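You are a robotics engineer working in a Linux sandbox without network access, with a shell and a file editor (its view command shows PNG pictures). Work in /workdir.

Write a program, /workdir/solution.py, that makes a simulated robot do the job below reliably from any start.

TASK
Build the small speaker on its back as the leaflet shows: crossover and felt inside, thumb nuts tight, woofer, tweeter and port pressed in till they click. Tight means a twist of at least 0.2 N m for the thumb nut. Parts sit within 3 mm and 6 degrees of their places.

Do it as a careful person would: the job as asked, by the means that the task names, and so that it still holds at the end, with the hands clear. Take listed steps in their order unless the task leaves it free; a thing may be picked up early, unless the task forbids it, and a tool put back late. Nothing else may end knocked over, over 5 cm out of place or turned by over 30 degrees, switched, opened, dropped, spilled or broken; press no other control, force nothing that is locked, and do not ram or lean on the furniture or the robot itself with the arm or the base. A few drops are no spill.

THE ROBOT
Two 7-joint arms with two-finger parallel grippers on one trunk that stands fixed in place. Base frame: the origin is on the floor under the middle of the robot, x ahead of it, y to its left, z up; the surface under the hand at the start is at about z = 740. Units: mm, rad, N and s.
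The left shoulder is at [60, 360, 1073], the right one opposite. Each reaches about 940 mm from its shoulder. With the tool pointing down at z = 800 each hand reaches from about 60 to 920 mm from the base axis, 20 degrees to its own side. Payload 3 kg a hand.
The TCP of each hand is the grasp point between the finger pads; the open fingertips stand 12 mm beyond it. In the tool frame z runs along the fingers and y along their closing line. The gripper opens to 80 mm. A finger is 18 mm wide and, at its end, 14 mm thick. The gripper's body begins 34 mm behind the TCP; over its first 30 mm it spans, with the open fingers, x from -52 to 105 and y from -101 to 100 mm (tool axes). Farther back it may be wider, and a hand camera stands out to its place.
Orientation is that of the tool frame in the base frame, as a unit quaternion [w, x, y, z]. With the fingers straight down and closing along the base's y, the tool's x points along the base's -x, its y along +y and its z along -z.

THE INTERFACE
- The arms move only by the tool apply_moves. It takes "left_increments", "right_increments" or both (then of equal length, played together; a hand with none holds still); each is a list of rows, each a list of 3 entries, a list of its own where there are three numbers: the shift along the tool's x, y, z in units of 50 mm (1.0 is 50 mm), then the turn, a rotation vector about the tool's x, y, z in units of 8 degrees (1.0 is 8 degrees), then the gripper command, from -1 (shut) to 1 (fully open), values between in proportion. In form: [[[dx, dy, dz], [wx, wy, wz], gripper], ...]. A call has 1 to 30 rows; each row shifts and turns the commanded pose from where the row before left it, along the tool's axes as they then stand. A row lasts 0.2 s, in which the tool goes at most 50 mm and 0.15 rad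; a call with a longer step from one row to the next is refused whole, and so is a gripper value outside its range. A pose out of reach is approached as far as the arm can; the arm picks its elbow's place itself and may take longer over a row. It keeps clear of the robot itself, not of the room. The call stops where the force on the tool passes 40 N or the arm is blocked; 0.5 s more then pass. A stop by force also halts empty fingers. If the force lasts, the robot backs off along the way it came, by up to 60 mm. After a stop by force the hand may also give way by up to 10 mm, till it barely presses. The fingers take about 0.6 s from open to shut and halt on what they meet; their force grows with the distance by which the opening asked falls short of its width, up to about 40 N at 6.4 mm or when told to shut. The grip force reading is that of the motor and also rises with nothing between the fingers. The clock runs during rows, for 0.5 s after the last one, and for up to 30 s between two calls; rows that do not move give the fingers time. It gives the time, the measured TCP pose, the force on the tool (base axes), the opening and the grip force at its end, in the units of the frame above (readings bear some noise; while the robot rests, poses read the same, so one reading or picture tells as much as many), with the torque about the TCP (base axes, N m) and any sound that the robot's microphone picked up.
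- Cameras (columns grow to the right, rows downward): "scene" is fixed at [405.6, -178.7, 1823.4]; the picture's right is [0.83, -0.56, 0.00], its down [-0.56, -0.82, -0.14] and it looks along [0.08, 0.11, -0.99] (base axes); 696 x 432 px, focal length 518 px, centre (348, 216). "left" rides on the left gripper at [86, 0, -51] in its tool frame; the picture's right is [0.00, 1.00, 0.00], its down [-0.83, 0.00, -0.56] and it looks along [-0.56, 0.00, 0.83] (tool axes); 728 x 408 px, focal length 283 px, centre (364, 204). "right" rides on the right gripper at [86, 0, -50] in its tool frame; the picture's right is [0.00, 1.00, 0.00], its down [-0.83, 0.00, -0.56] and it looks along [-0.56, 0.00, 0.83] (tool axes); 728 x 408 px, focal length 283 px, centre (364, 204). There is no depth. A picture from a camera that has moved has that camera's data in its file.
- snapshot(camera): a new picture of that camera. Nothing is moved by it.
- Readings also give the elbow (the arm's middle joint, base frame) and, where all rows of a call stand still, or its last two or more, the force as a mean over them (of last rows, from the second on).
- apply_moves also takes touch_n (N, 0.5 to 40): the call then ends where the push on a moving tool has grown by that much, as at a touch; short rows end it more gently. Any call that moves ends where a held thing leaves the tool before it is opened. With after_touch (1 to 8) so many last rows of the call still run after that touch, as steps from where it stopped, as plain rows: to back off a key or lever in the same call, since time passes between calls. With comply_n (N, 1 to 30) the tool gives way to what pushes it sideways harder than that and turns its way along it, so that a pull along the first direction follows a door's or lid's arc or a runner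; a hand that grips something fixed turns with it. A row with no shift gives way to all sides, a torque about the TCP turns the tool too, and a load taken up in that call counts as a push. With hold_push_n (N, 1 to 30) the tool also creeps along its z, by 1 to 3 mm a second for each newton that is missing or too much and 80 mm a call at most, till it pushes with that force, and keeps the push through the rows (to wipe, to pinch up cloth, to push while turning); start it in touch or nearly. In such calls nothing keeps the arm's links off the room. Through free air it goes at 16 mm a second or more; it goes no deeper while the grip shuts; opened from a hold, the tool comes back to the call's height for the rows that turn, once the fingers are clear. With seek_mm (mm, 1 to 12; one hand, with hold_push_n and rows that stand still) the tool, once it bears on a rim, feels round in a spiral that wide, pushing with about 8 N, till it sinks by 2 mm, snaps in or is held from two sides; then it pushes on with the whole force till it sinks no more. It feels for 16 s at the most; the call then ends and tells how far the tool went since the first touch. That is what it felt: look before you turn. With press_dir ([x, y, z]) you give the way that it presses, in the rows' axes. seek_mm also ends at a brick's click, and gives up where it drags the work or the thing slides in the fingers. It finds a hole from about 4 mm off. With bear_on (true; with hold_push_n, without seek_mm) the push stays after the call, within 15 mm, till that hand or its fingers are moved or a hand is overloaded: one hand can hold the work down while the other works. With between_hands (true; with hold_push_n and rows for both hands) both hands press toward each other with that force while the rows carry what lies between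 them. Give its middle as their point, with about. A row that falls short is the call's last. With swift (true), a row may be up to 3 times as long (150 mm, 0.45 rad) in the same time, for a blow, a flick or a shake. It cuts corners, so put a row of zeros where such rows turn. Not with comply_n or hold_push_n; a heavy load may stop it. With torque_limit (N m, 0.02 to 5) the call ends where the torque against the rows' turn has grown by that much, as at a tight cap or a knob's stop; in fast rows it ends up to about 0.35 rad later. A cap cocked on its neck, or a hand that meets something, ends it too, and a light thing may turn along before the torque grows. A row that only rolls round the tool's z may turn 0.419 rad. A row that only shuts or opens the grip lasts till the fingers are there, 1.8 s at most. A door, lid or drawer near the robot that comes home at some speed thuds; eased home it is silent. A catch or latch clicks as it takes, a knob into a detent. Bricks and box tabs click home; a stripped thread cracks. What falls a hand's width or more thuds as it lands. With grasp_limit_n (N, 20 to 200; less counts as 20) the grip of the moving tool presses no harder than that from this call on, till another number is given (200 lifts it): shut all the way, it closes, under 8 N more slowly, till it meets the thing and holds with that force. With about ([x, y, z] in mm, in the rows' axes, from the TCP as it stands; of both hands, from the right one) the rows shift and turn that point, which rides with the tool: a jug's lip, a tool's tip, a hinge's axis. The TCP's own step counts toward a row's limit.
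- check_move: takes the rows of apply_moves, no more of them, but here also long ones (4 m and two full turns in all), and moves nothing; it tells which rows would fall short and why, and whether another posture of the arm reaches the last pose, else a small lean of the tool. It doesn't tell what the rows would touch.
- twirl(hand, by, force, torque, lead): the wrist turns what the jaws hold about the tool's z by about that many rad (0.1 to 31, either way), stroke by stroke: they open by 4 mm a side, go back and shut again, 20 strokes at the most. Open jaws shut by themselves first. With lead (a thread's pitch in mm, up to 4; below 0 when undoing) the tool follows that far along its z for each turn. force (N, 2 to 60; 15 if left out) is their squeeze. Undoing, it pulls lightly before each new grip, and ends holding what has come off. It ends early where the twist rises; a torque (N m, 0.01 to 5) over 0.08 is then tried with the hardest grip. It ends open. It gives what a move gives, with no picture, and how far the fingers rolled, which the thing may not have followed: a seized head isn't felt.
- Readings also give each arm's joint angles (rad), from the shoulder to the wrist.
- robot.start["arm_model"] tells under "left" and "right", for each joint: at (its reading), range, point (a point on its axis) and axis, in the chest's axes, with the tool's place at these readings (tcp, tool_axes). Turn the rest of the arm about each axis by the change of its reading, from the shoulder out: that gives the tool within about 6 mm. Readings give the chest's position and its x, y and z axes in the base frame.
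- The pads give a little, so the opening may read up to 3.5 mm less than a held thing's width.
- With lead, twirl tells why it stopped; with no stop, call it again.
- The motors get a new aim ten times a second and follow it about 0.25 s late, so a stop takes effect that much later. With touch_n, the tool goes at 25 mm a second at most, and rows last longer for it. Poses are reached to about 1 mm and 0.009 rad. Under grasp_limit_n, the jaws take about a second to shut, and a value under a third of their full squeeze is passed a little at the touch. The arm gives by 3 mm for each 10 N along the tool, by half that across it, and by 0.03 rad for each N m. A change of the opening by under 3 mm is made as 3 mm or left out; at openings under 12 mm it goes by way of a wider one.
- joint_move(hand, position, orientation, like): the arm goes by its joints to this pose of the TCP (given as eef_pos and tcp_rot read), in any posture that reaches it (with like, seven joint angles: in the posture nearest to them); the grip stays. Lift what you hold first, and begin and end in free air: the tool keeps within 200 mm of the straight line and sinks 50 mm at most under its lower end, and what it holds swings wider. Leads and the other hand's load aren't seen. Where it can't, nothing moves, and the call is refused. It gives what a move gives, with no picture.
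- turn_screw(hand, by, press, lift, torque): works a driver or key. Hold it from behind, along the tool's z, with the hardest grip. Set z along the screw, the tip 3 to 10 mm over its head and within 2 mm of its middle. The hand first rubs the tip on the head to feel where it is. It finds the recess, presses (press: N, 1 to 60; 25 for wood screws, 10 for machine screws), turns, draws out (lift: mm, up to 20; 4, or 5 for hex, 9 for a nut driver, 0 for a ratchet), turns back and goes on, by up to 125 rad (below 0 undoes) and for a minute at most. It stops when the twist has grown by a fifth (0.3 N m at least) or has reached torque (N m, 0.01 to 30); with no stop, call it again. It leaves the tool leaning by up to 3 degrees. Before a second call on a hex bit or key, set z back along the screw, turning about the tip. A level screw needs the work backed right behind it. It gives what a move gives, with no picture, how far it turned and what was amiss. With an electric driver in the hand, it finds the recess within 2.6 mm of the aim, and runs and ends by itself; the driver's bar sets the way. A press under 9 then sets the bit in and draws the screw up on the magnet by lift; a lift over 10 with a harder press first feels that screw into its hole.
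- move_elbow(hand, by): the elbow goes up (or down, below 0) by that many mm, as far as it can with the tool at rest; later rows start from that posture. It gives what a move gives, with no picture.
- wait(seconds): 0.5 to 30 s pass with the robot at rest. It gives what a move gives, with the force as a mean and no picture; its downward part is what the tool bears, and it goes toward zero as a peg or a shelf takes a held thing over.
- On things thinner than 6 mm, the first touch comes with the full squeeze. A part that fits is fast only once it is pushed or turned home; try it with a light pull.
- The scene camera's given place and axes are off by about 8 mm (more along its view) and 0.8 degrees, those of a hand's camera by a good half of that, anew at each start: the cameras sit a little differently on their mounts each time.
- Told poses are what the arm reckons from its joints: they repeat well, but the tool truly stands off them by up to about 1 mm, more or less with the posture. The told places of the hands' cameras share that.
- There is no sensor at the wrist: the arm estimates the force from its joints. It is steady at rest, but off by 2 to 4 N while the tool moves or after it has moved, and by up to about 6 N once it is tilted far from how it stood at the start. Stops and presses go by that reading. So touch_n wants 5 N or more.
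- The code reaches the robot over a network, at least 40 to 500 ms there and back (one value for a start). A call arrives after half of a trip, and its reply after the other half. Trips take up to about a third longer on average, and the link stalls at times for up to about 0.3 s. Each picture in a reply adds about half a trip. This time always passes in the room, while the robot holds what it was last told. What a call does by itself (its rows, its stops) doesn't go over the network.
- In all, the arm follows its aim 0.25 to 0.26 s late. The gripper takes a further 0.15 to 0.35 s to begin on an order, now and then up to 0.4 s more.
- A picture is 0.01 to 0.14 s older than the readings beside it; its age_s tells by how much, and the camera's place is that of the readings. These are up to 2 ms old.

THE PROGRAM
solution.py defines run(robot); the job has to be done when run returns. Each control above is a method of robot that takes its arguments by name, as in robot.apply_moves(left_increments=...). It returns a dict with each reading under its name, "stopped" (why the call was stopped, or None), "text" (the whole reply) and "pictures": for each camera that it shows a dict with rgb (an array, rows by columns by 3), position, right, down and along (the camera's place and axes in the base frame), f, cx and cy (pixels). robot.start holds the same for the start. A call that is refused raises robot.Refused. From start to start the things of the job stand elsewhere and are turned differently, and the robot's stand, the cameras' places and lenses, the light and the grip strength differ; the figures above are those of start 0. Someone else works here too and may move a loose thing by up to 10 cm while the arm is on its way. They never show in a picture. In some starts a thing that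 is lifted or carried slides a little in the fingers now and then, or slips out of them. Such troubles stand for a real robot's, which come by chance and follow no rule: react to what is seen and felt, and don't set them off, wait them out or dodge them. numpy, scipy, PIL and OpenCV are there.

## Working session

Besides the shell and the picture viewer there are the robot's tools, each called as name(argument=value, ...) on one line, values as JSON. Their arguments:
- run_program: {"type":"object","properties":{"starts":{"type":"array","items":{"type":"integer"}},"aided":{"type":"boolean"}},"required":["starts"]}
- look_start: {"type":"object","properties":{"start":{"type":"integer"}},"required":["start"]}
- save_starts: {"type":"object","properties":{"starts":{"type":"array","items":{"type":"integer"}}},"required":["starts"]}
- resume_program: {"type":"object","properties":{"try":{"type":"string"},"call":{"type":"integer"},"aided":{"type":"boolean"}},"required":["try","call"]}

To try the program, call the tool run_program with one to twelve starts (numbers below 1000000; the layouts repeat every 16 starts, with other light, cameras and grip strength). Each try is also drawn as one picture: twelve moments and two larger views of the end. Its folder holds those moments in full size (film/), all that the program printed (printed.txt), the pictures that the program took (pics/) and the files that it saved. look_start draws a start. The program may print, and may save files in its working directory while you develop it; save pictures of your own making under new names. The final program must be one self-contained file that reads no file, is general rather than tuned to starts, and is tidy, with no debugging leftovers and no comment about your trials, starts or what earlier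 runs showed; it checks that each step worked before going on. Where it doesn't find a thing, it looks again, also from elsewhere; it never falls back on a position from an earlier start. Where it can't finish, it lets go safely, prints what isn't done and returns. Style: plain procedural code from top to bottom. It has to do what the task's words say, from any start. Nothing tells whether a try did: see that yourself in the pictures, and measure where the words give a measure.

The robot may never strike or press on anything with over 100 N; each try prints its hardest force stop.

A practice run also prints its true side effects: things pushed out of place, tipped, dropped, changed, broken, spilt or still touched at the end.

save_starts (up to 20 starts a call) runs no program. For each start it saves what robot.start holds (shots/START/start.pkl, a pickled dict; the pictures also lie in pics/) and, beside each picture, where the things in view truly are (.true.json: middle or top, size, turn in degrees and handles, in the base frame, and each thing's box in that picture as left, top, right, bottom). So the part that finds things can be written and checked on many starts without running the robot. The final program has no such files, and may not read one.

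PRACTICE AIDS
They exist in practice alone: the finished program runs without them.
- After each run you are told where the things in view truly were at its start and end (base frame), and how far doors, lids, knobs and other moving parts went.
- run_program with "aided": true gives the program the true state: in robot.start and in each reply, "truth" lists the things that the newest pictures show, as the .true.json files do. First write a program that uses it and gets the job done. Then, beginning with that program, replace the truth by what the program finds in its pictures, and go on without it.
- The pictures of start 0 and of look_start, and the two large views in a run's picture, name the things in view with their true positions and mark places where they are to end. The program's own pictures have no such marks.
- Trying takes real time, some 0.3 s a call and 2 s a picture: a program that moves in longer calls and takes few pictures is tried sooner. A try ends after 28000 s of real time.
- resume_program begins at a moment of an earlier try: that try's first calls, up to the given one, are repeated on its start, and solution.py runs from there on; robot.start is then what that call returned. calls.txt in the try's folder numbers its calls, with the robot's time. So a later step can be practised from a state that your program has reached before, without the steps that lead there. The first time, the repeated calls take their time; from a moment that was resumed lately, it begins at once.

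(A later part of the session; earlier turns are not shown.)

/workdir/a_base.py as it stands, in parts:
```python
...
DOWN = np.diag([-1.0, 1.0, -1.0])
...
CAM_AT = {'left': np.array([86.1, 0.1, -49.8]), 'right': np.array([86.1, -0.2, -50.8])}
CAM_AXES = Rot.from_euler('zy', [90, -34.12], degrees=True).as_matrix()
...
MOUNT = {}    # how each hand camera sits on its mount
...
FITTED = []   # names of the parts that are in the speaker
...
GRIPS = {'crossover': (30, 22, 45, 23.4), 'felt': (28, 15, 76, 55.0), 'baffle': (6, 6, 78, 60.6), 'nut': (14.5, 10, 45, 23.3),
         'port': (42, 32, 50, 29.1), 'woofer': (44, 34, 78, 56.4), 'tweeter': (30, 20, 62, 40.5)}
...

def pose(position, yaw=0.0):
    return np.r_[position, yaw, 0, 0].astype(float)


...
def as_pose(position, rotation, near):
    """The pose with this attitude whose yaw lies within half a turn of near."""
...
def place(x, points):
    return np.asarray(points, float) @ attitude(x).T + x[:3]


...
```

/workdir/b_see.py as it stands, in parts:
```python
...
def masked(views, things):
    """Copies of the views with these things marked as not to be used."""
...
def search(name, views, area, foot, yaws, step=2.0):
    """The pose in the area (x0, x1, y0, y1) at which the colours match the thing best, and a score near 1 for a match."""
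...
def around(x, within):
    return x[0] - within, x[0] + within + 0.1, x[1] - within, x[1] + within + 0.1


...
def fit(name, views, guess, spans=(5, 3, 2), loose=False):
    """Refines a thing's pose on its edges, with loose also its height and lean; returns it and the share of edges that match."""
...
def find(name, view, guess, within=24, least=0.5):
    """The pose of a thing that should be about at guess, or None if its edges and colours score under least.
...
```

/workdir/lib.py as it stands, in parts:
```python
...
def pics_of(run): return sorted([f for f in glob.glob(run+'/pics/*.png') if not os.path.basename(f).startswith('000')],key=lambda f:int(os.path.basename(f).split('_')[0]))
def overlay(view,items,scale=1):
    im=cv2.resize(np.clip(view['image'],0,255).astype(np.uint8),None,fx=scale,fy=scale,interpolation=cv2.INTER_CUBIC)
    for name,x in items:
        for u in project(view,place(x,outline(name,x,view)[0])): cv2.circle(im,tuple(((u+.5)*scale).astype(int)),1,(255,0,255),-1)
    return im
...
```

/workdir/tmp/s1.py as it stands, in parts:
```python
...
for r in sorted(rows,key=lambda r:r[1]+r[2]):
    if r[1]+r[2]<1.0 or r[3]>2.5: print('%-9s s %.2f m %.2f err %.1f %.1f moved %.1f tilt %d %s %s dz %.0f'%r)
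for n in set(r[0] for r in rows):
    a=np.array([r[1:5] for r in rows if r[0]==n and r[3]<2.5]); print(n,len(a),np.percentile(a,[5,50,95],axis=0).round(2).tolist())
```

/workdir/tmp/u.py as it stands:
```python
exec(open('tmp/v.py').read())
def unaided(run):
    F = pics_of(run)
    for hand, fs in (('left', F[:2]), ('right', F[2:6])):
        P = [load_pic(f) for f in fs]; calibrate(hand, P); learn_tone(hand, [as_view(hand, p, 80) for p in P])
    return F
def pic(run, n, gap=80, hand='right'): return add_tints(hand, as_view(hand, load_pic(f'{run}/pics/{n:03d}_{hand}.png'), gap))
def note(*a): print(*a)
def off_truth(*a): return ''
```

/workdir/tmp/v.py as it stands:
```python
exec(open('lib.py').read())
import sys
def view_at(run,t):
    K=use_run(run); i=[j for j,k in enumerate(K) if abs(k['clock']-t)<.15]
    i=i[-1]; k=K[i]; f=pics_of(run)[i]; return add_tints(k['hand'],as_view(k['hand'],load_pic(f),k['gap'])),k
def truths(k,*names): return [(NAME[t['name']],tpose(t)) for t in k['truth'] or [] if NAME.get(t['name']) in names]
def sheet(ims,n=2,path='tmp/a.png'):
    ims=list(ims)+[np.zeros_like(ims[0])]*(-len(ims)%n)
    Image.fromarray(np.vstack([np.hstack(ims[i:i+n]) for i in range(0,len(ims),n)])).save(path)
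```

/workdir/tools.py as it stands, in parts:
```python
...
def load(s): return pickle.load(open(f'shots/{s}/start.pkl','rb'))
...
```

```bash
cd /workdir && cat tmp/g1.py; echo ------; cat tmp/g2.py; echo ------; cat lib.py; ls runs/054_start339 | head; cat runs/054_start339/printed.txt | head -30; grep -n "" runs/054_start339/calls.txt | sed -n 300,420p | cut -c1-200
```

```text
exec(open('tmp/u.py').read())
R = 'runs/054_start339'; unaided(R)
FITTED[:] = ['crossover', 'felt', 'baffle', 'nut']
true = pose([687, -142, 818], 75)
ims = []
for n, gap in ((205, 36), (322, 23), (337, 23), (347, 36), (371, 80)):
    v = pic(R, n, gap); print(n, v['tcp'])
    x = find('baffle', v, true)
    for d in (-8, -4, 4, 8):
        p = pose(place(true, (47, 83, 0))); g = carried(true, p, p + [0, 0, 0, d, 0, 0]); find('baffle', v, g)
    if n == 337:
        s = pose(place(true, (-47, -83, 9))); print('stud', s, fit('stud', [v], s)); 
    if x is not None: ims.append(overlay(v, [('baffle', x)]))
sheet(ims)
------
exec(open('tmp/u.py').read())
R = 'runs/054_start339'; unaided(R)
FITTED[:] = ['crossover', 'felt', 'baffle', 'nut']
v = pic(R, 337, 23)
hand = np.r_[v['tcp'], 0, 0, 0]
nut = fit('nut', [v], pose(v['tcp'] - [0, 0, 14.5]))[0]; print(nut)
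v = masked([v], [dict(name='nut', x=nut)])[0]
bad = find('baffle', v, pose([685.8, -149.1, 818], 72.1))
ims = [overlay(v, [('baffle', bad), ('stud', pose(place(bad, (-47, -83, 9))))], 2)]
for g in ([687.8, -146.85, 818, 73.8], [685.8, -149.1, 818, 72.1], [687.9, -145.2, 818, 74.3], [689.8, -148, 818, 73]):
    x = pose(g[:3], g[3]); s = pose(place(x, (-47, -83, 9))); print(s, fit('stud', [v], s), fit('baffle', [v], x))
v2 = pic(R, 347, 36); x = find('baffle', v2, bad)
ims.append(overlay(v2, [('baffle', x), ('stud', pose(place(x, (-47, -83, 9))))], 2))
sheet(ims, 1)
------
import os; os.environ['OMP_NUM_THREADS']='1'
import glob
for f in ('a_base','b_see','c_plan','d_work','z_dev'):
    if os.path.exists(f'/workdir/{f}.py'): exec(compile(open(f'/workdir/{f}.py').read(),f,'exec'))
from tools import montage
from PIL import Image
np.set_printoptions(precision=2, suppress=True, linewidth=170)
NAME={'speaker cabinet':'cabinet','crossover board':'crossover','felt block':'felt','baffle board':'baffle','woofer':'woofer','tweeter':'tweeter','port tube':'port','thumb nut':'nut'}
def tpose(t):
    x=pose([*t['centre'][:2],t['foot_top_z'][0]],t['yaw'])
    if t['name']=='speaker cabinet': x[:3]=place(x,np.array([0,-6.,0]))
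    return x
def get(s):
    run=glob.glob(f'runs/00[789]_start{s}')[0]
    K=pickle.load(open(run+'/keep.pkl','rb'));TT=K[-1]['truth'];K=[k for k in K[:-1] if k['hand']!='scene']
    for h in ('left','right'): MOUNT[h]=np.load(f'tmp/cal{s}{h}.npy')
    for k in K: k['cam']=as_view(k['hand'],k['pic'],80)
    for h in ('left','right'): learn_tone(h,[k['cam'] for k in K if k['hand']==h and k['name']=='survey'])
    for k in K: add_tints(k['hand'],k['cam'])
    return K,[(NAME[t['name']],tpose(t)) for t in TT if t['name'] in NAME],TT
COL=dict(yellow=(255,220,0),red=(255,0,0),green=(0,255,0),grey=(60,90,255),white=(255,255,255),brown=(150,80,30))
def paint(c): return np.clip(sum(c[k][...,None]*np.array(v) for k,v in COL.items()),0,255).astype(np.uint8)
def note(*a): pass
def off_truth(*a): return None
import json
def load_pic(path):
    p=json.load(open(path.replace('.png','.json'))); p['rgb']=np.array(Image.open(path).convert('RGB')); return p
def use_run(run):
    D=pickle.load(open(run+'/keep.pkl','rb')); MOUNT.update(D['mount']); TONE.update(D['tone']); return D['keep']
def pics_of(run): return sorted([f for f in glob.glob(run+'/pics/*.png') if not os.path.basename(f).startswith('000')],key=lambda f:int(os.path.basename(f).split('_')[0]))
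def overlay(view,items,scale=1):
    im=cv2.resize(np.clip(view['image'],0,255).astype(np.uint8),None,fx=scale,fy=scale,interpolation=cv2.INTER_CUBIC)
    for name,x in items:
        for u in project(view,place(x,outline(name,x,view)[0])): cv2.circle(im,tuple(((u+.5)*scale).astype(int)),1,(255,0,255),-1)
    return im
STATE['wall'] = -550.
calls.txt
film
film.png
pics
printed.txt
solution.py
crossover: the felt is not where it was
thumb nut 2: the nut is not on its stud
thumb nut 2: the nut could not be made out
thumb nut 2: the nut could not be made out
thumb nut 2: the nut could not be made out
thumb nut 2: the nut could not be made out
thumb nut 2: the nut could not be made out
thumb nut 2: the nut could not be made out
thumb nut 2: the nut could not be made out
thumb nut 2: the nut could not be made out
thumb nut 2: the nut could not be made out
Not done: thumb nut 2, thumb nut 3, thumb nut 4, port, woofer, tweeter
300:300 541.9 s apply_moves
301:301 543.1 s apply_moves
302:302 556.7 s apply_moves
303:303 557.9 s apply_moves
304:304 559.0 s apply_moves
305:305 560.7 s apply_moves
306:306 562.1 s apply_moves
307:307 562.1 s snapshot
308:308 563.8 s apply_moves
309:309 567.6 s apply_moves
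310:310 568.8 s apply_moves
311:311 570.8 s apply_moves
312:312 571.9 s joint_move
313:313 571.9 s snapshot
314:314 574.1 s apply_moves
315:315 574.2 s snapshot
316:316 577.1 s apply_moves
317:317 578.1 s joint_move
318:318 579.4 s apply_moves
319:319 580.5 s apply_moves
320:320 580.6 s snapshot
321:321 583.3 s apply_moves
322:322 585.4 s joint_move
323:323 585.5 s snapshot
324:324 587.5 s apply_moves
325:325 587.6 s snapshot
326:326 589.6 s apply_moves
327:327 589.6 s snapshot
328:328 597.7 s apply_moves
329:329 597.8 s snapshot
330:330 600.9 s apply_moves
331:331 601.0 s snapshot
332:332 603.8 s apply_moves
333:333 603.8 s snapshot
334:334 606.5 s apply_moves
335:335 607.6 s joint_move
336:336 607.6 s snapshot
337:337 619.4 s apply_moves
338:338 620.2 s apply_moves
339:339 622.1 s apply_moves
340:340 623.3 s joint_move
341:341 623.4 s snapshot
342:342 625.6 s apply_moves
343:343 625.6 s snapshot
344:344 628.5 s apply_moves
345:345 630.0 s apply_moves
346:346 631.2 s apply_moves
347:347 631.2 s snapshot
348:348 634.0 s apply_moves
349:349 636.0 s joint_move
350:350 636.1 s snapshot
351:351 638.1 s apply_moves
352:352 638.1 s snapshot
353:353 640.1 s apply_moves
354:354 640.2 s snapshot
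355:355 648.2 s apply_moves
356:356 648.3 s snapshot
357:357 652.0 s apply_moves
358:358 652.1 s snapshot
359:359 654.9 s apply_moves
360:360 654.9 s snapshot
361:361 657.6 s apply_moves
362:362 659.5 s joint_move
363:363 659.5 s snapshot
364:364 670.6 s apply_moves
365:365 671.3 s apply_moves
366:366 673.3 s apply_moves
367:367 674.3 s joint_move
368:368 674.3 s snapshot
369:369 676.5 s apply_moves
370:370 676.6 s snapshot
371:371 679.5 s apply_moves
372:372 680.5 s joint_move
373:373 681.3 s apply_moves
374:374 682.4 s apply_moves
375:375 682.5 s snapshot
376:376 684.5 s apply_moves
377:377 685.8 s joint_move
378:378 685.9 s snapshot
379:379 687.8 s apply_moves
380:380 687.9 s snapshot
381:381 689.9 s apply_moves
382:382 689.9 s snapshot
383:383 698.5 s apply_moves
384:384 698.6 s snapshot
385:385 702.0 s apply_moves
386:386 702.1 s snapshot
387:387 705.4 s apply_moves
388:388 705.4 s snapshot
389:389 708.7 s apply_moves
390:390 709.8 s joint_move
391:391 709.8 s snapshot
392:392 723.3 s apply_moves
393:393 724.1 s apply_moves
394:394 726.0 s apply_moves
395:395 727.2 s joint_move
396:396 727.2 s snapshot
397:397 729.4 s apply_moves
398:398 729.5 s snapshot
399:399 733.2 s apply_moves
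400:400 734.9 s joint_move
401:401 735.7 s apply_moves
402:402 736.8 s apply_moves
403:403 736.9 s snapshot
404:404 738.9 s apply_moves
405:405 740.2 s joint_move
406:406 740.2 s snapshot
407:407 742.2 s apply_moves
408:408 742.3 s snapshot
409:409 744.3 s apply_moves
410:410 744.3 s snapshot
411:411 753.4 s apply_moves
412:412 753.4 s snapshot
413:413 757.1 s apply_moves
414:414 757.1 s snapshot
415:415 760.2 s apply_moves
416:416 760.2 s snapshot
417:417 763.0 s apply_moves
418:418 764.0 s joint_move
419:419 764.1 s snapshot
420:420 776.4 s apply_moves
```

View /workdir/tmp/a.png

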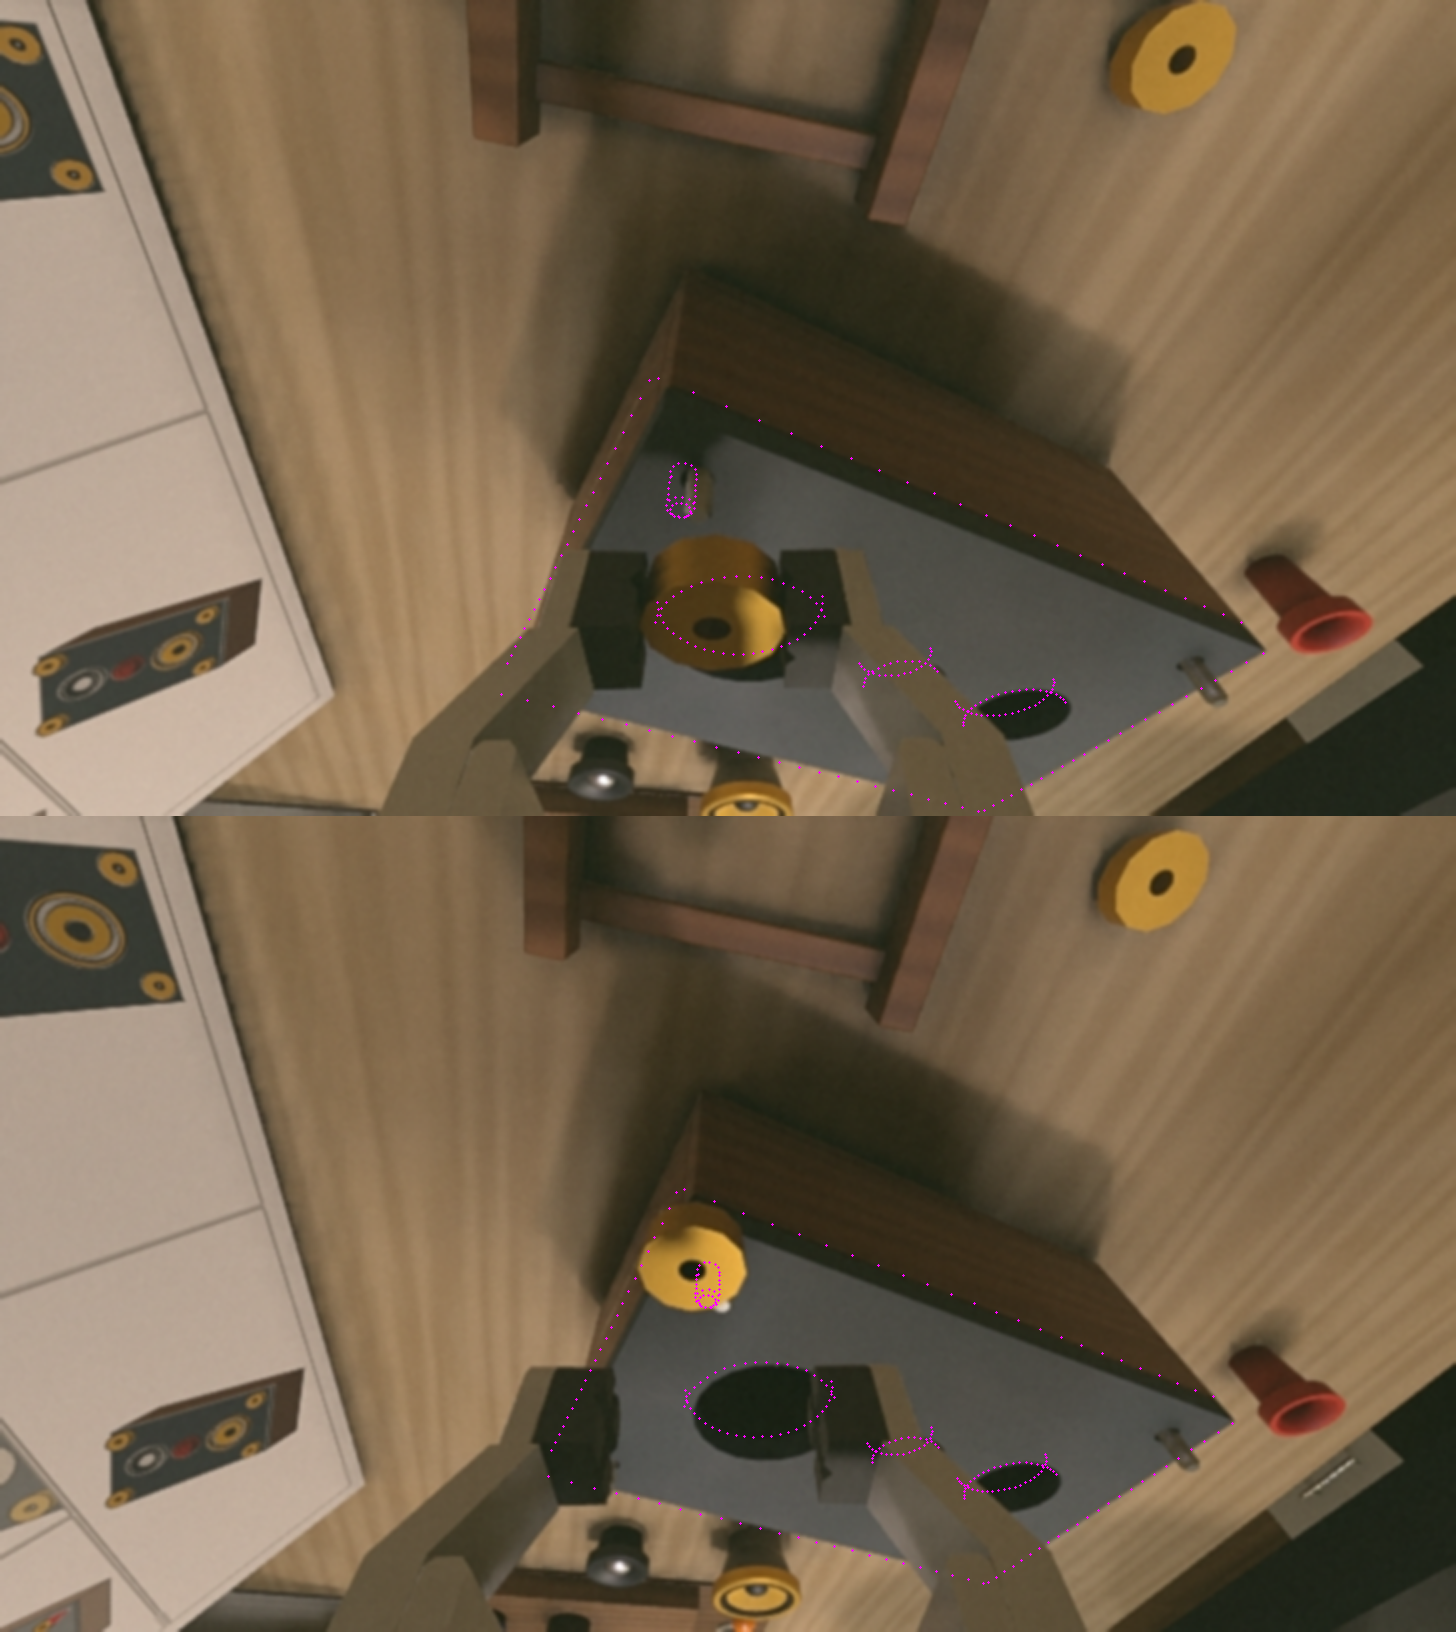

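```bash
cd /workdir && cat > tmp/g3.py <<'EOF'
exec(open('tmp/u.py').read())
R = 'runs/054_start339'; unaided(R)
FITTED[:] = ['crossover', 'felt', 'baffle', 'nut']
print(MOUNT)
true = pose([687.1, -142.9, 818], 74.6)
ims = []
for n, gap in ((337, 23), (347, 36), (371, 80)):
    v = pic(R, n, gap); print(n, v['tcp'])
    if n == 337:
        nut = fit('nut', [v], pose(v['tcp'] - [0, 0, 14.5]))[0]; print('nut', nut)
        v = masked([v], [dict(name='nut', x=nut)])[0]
    x = find('baffle', v, true)
    print('plain', fit('baffle', [v], true), 'loose', fit('baffle', [v], true, loose=True))
    s = pose(place(true, (-47, -83, 9))); print('stud', s, fit('stud', [v], s))
    ims.append(overlay(v, [('baffle', true), ('stud', s)], 2))
sheet(ims[:2], 1)
EOF
python tmp/g3.py; ls runs | tail -30
```

```text
{'left': array([-4.53, -3.1 ,  4.22,  0.06, -0.06,  0.04]), 'right': array([-1.09,  2.81, -7.45, -0.23,  0.01,  0.33])}
337 [ 749.56 -220.86  865.85]
nut [ 749.44 -220.44  851.35    0.      0.      0.  ]
find baffle [ 691.78 -151.51  818.     72.61] from guess [ 4.68 -8.61  0.   -1.99] score 0.58 match 0.66 err 
plain (array([ 689.8 , -143.83,  818.  ,   72.87,    0.  ,    0.  ]), np.float64(0.42528735632183906)) loose (array([ 690.57, -143.92,  818.1 ,   72.19,    1.09,   -0.02]), np.float64(0.5581395348837209))
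stud [ 754.64 -210.25  827.      0.      0.      0.  ] (array([ 752.66, -208.82,  827.  ,    0.  ,    0.  ,    0.  ]), np.float64(0.6))
347 [ 757.6 -222.1  884.3]
find baffle [ 687.87 -145.23  818.     74.29] from guess [ 0.77 -2.33  0.   -0.31] score 0.60 match 0.60 err 
plain (array([ 687.85, -145.23,  818.  ,   74.28,    0.  ,    0.  ]), np.float64(0.6065573770491803)) loose (array([ 687.73, -144.25,  816.59,   74.16,    0.34,   -0.21]), np.float64(0.8181818181818182))
stud [ 754.64 -210.25  827.      0.      0.      0.  ] (array([ 755. , -212.9,  827. ,    0. ,    0. ,    0. ]), np.float64(0.30952380952380953))
371 [ 659.57 -133.35  959.93]
find baffle [ 687.14 -142.86  818.     74.64] from guess [0.04 0.04 0.   0.04] score 0.77 match 0.87 err 
plain (array([ 687.13, -142.86,  818.  ,   74.64,    0.  ,    0.  ]), np.float64(0.8716814159292036)) loose (array([ 687.35, -142.97,  816.98,   74.7 ,   -0.01,    0.03]), np.float64(0.8761061946902655))
stud [ 754.64 -210.25  827.      0.      0.      0.  ] (array([ 753.53, -207.57,  827.  ,    0.  ,    0.  ,    0.  ]), np.float64(0.4523809523809524))
049_start313
049_start314
049_start315
049_start316
049_start317
049_start318
049_start319
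049_start320
049_start321
050_start322
050_start327
050_start328
051_start327
052_start327
053_start328
053_start334
053_start335
053_start337
054_start338
054_start339
054_start340
054_start341
054_start342
054_start343
054_start344
054_start348
054_start350
054_start351
054_start352
054_start353
```

View /workdir/tmp/a.png

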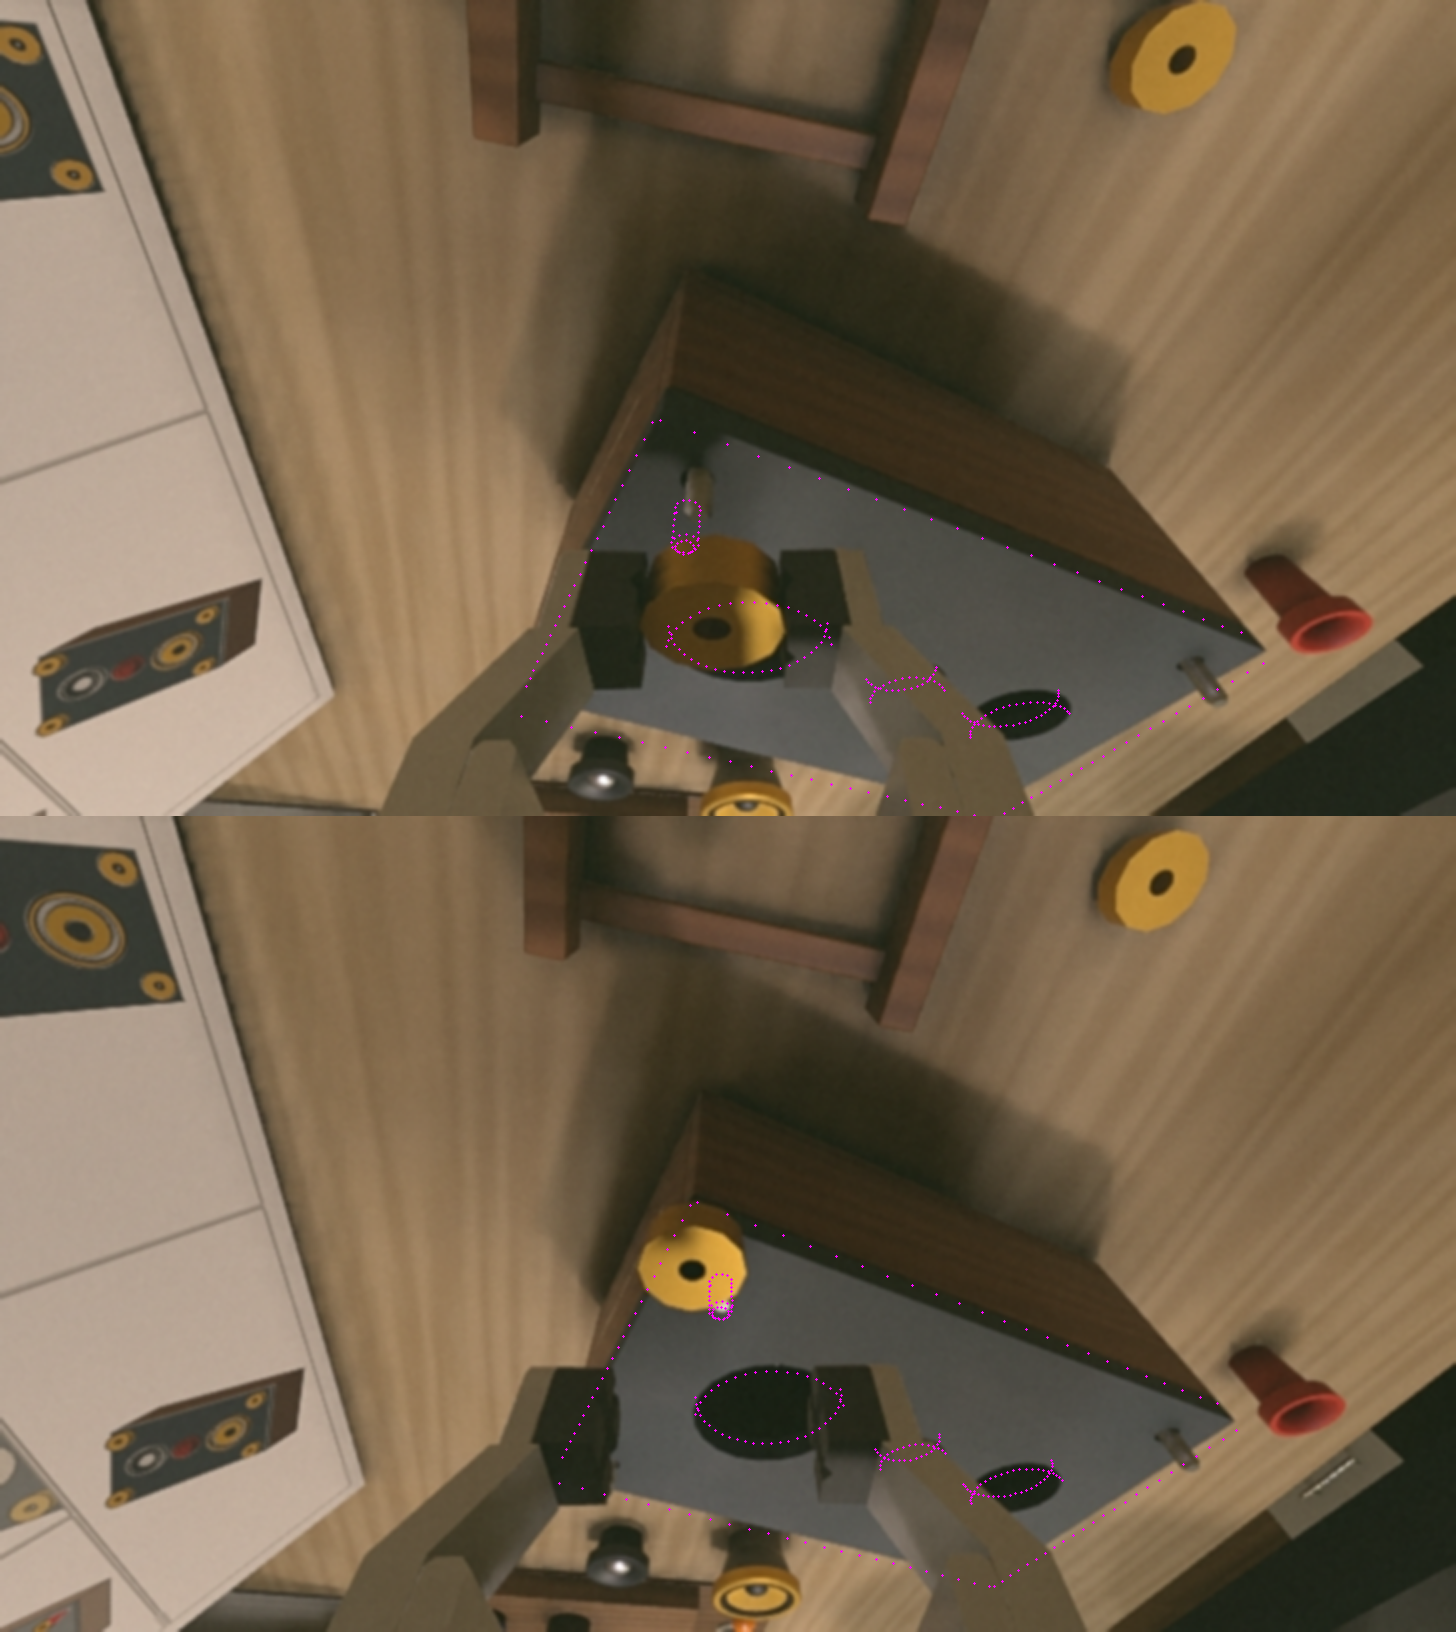

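```bash
cd /workdir && for s in 340 341 344 348 352; do echo == $s; cat runs/054_start$s/printed.txt | head -12; done; cat > tmp/g4.py <<'EOF'
exec(open('tmp/u.py').read())
R = 'runs/054_start%s' % sys.argv[1]; F = pics_of(R)
rows = []
for f in F:
    p = json.load(open(f.replace('.png', '.json'))); hand = f.split('_')[-1][:-4]
    told = Rot.from_matrix(np.array([p['right'], p['down'], p['along']]).T).as_matrix(); tool = told @ CAM_AXES.T
    tcp = np.array(p['position']) - tool @ CAM_AT[hand]
    q = as_pose(tcp, tool @ DOWN, 0)
    rows.append((int(os.path.basename(f).split('_')[0]), hand[0], q))
last = None
for n, h, q in rows[int(sys.argv[2]):]:
    if last is not None and np.linalg.norm(q[:3] - last[:3]) < 2: print('.', end=''); last = q; continue
    print('\n%d %s %s' % (n, h, np.round(q[:4]).astype(int)), end=''); last = q
EOF
python tmp/g4.py 352 -75
```

```text
== 340
crossover: the crossover is not where it was
port: the part did not go into its place
The speaker is built.
== 341
thumb nut 3: the hand could not roll
The speaker is built.
== 344
port: the part did not go into its place
The speaker is built.
== 348
port: the part did not go into its place
The speaker is built.
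== 352
crossover: a move of the right hand ended early: stopped in row 5 (right hand): the held thing left the tool; the commanded pose is now the measured one
thumb nut 1: a move of the right hand ended early: stopped in row 5 (right hand): the held thing left the tool; the commanded pose is now the measured one
tweeter: the part did not go into its place
tweeter: the part did not go into its place
The speaker is built.

560 r [705 -49 843 -15]..............
598 r [702  58 785 -60]
602 r [699  59 754 -60]
608 r [ 532 -124  866  100]
615 r [ 530 -126  885  100]
683 r [ 531 -126  843   10]..................
728 r [377  68 813  55]
732 r [374  69 783  55]
736 r [630 -90 894  -6]
746 r [ 780 -109  810  -38]
758 r [ 550 -265  813   10]
762 r [ 549 -265  785   10]
766 r [575 -82 897  -7]
779 l [690 143 794  52]
793 r [655  95 800  35]
797 r [655  94 770  35]
802 r [677 -95 882  -7]
819 l [ 400  130 1040    0]
821 l [ 721  131 1040    0]
826 r [ 470 -330 1040    0]
829 r [ 450  -60 1040    0]
831 r [ 720  -60 1040    0]
833 r [ 720 -320 1040    0]
836 r [595 -85 960  -5]
838 r [638 129 905 -27]
841 r [637  95 905  22]
843 r [662  72 905  72]
846 r [674 110 800  35]
850 r [673 110 770  35]
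854 r [677 -96 882  -7]
872 l [ 401  130 1040    0]
874 l [ 721  129 1040    0]
879 r [ 470 -330 1037    0]
882 r [ 450  -61 1040    0]
884 r [ 720  -60 1040    0]
886 r [ 720 -320 1040    0]
888 r [594 -86 961  -6]
890 r [631 111 905 -13]
893 r [638  78 905  37]
895 r [668  61 905  87]
898 r [669 103 801  35]
902 r [668 103 769  35]
907 r [676 -96 881  -7]
```

```bash
cd /workdir && for s in 340 344 348; do echo; echo == $s; python tmp/g4.py $s -48 | tail -26; done; sed -n 795,822p runs/054_start352/calls.txt
```

```text
== 340
597 r [522  94 755  45]
602 r [ 555 -122  866  100]
609 r [ 553 -122  885  100]
677 r [ 552 -122  843   10].................
719 r [698  51 813 -70]
724 r [699  50 782 -70]
728 r [651 -80 894  -3]
747 l [ 400  130 1040    0]
749 l [ 720  130 1040    0]
755 r [ 469 -330 1041    0]
758 r [ 450  -60 1040    0]
760 r [ 720  -60 1040    0]
762 r [ 720 -321 1040    0]
765 r [613 -77 960  -3]
767 r [ 686 -231  905  -57]
769 r [ 669 -259  905   -7]
771 r [ 679 -291  905   44]
774 r [ 709 -263  812   15]
778 r [ 710 -263  782   15]
782 r [649 -84 894  -2]
793 r [435  44 814  45]
797 r [435  44 784  45]
801 r [593 -81 896  -2]
811 r [623 105 800  40]
815 r [625 104 770  40]
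820 r [696 -84 882  -2]
== 344
533 r [ 597 -160  866  100]
541 r [ 595 -152  885  100]
593 r [ 596 -154  843  -35]..................
639 l [772  96 805 -47]
652 r [489 111 812  50]
656 r [490 110 782  50]
660 r [ 702 -144  895  -22]
678 l [ 400  130 1040    0]
680 l [ 720  130 1041    0]
686 r [ 470 -329 1041    0]
688 r [ 449  -60 1040    0]
690 r [ 719  -58 1041    0]
692 r [ 720 -318 1042    0]
694 r [ 669 -128  961  -23]
696 r [457 133 905 -17]
699 r [462  99 906  33]
702 r [490  80 905  83]
705 r [497 119 812  50]
709 r [496 120 782  50]
715 r [ 701 -149  894  -24]
724 r [480 -54 815  35]
728 r [480 -56 784  35]
732 r [ 650 -126  896  -24]
743 r [560  32 800  60]
747 r [560  33 770  60]
751 r [ 743 -167  882  -24]
== 348
521 r [ 578 -154  884  100]
573 r [ 577 -155  843  -35].....................
626 l [771  21 806  22]
643 r [505  49 812  45]
647 r [504  49 782  45]
651 r [ 674 -119  893   -7]
670 l [ 401  129 1040    0]
672 l [ 720  130 1041    0]
677 r [ 469 -331 1040    0]
680 r [ 448  -60 1040    0]
682 r [ 718  -61 1039    0]
684 r [ 719 -320 1040    0]
686 r [ 638 -115  960   -7]
690 r [456  55 905 -22]
693 r [457  21 904  27]
695 r [485   0 904  78]
698 r [495  40 811  45]
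702 r [495  40 782  45]
706 r [ 672 -121  894   -6]
716 r [687  93 816  45]
720 r [686  93 783  45]
724 r [ 616 -113  895   -7]
736 l [906 118 794 120]
752 r [504  49 800  45]
756 r [504  48 770  45]
760 r [ 717 -126  883   -7]795 1497.7 s snapshot
796 1499.9 s apply_moves
797 1502.1 s apply_moves
798 1503.2 s apply_moves
799 1504.6 s apply_moves
800 1514.5 s apply_moves
801 1516.0 s apply_moves
802 1517.5 s apply_moves
803 1521.4 s apply_moves
804 1527.3 s apply_moves
805 1528.5 s apply_moves
806 1530.4 s apply_moves
807 1532.6 s apply_moves
808 1536.5 s apply_moves
809 1537.5 s apply_moves
810 1539.8 s apply_moves
811 1541.2 s joint_move
812 1541.5 s snapshot
813 1544.1 s apply_moves
814 1544.4 s snapshot
815 1547.7 s apply_moves
816 1549.0 s joint_move
817 1550.6 s apply_moves
818 1552.0 s apply_moves
819 1552.3 s snapshot
820 1554.8 s apply_moves
821 1556.1 s joint_move
822 1556.5 s snapshot
```

```bash
cd /workdir && cat > tmp/g5.py <<'EOF'
exec(open('tmp/u.py').read())
FITTED[:] = ['crossover', 'felt', 'baffle', 'nut']
ims = []
for s, name, lows, high, rough in ((352, 'tweeter', (802, 854, 907), 836, None), (344, 'port', (660, 715), 694, None)):
    R = 'runs/054_start%d' % s; unaided(R); print(MOUNT['right'])
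    v = pic(R, high); x, sc = search('baffle', [v], around(v['tcp'], 60), 818, np.arange(0, 360, 4), 3); x = find('baffle', v, x)
    for n in lows:
        v = pic(R, n, GRIPS[name][3]); print('pic', n, v['tcp'])
        yaw = as_pose(v['tcp'], v['tool'] @ DOWN, 0)[3]
        part, m = fit(name, [v], pose(v['tcp'] - [0, 0, GRIPS[name][0]], yaw)); print(' part', part[:3] - v['tcp'], m, 'loose', fit(name, [v], part, loose=True))
        v = masked([v], [dict(name=name, x=part)])[0]
        y = find('baffle', v, x)
        print(' loose', fit('baffle', [v], y, loose=True))
        ims.append(overlay(v, [('baffle', y), (name, part)], 2)[200:816, 330:1130])
sheet(ims, 2)
EOF
python tmp/g5.py
```

```text
[ 0.28 -1.73 -1.88 -0.36  0.05 -0.07]
find baffle [618.5  -88.97 818.   262.8 ] from guess [-0.39 -0.75  0.   -1.2 ] score 0.72 match 0.59 err 
pic 802 [676.5  -94.69 881.65]
 part [ -0.66  -0.34 -30.  ] 0.45263157894736844 loose (array([678.98, -94.86, 849.81,  -6.97,   1.7 ,  -0.31]), np.float64(0.4845360824742268))
find baffle [619.54 -88.21 818.   264.46] from guess [1.04 0.75 0.   1.66] score 0.41 match 0.40 err 
 loose (array([619.53, -87.17, 816.53, 263.23,   0.1 ,  -0.18]), np.float64(0.5365853658536586))
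pic 854 [676.51 -96.29 881.73]
 part [ -0.39  -0.11 -30.  ] 0.40625 loose (array([677.96, -96.68, 850.61,  -7.01,   1.65,  -0.76]), np.float64(0.5051546391752577))
find baffle [618.67 -89.35 818.   263.92] from guess [ 0.17 -0.38  0.    1.13] score 0.42 match 0.36 err 
 loose (array([618.73, -88.41, 816.56, 262.68,   0.08,  -0.28]), np.float64(0.5645161290322581))
pic 907 [675.53 -96.12 881.4 ]
 part [  1.26  -0.36 -30.  ] 0.43157894736842106 loose (array([677.74, -96.62, 850.82,  -6.97,   1.34,  -1.03]), np.float64(0.5104166666666666))
find baffle [619.14 -89.6  818.   264.26] from guess [ 0.64 -0.63  0.    1.46] score 0.43 match 0.40 err 
 loose (array([619.15, -88.51, 816.52, 262.87,   0.08,  -0.28]), np.float64(0.5634920634920635))
[-3.69 -2.26  8.94  0.25  0.17  0.2 ]
find baffle [ 689.42 -143.03  818.    245.76] from guess [-0.13  0.27  0.    1.76] score 0.68 match 0.85 err 
pic 660 [ 701.67 -144.5   894.7 ]
 part [ -0.42   0.42 -42.  ] 0.5514018691588785 loose (array([ 700.3 , -144.07,  853.75,  -22.32,    0.45,   -0.52]), np.float64(0.6153846153846154))
find baffle [ 691.31 -140.54  818.    246.46] from guess [1.89 2.48 0.   0.7 ] score 0.48 match 0.79 err 
 loose (array([ 691.5 , -140.68,  817.39,  246.43,    0.26,   -0.09]), np.float64(0.8898305084745762))
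pic 715 [ 701.38 -148.59  893.7 ]
 part [ -0.91   0.23 -42.  ] 0.5047619047619047 loose (array([ 699.67, -147.48,  853.04,  -24.37,    0.84,    0.23]), np.float64(0.625))
find baffle [ 689.32 -143.86  818.    245.46] from guess [-0.1  -0.84  0.   -0.3 ] score 0.48 match 0.81 err 
 loose (array([ 689.52, -144.03,  817.41,  245.63,    0.24,   -0.09]), np.float64(0.8983050847457628))
```

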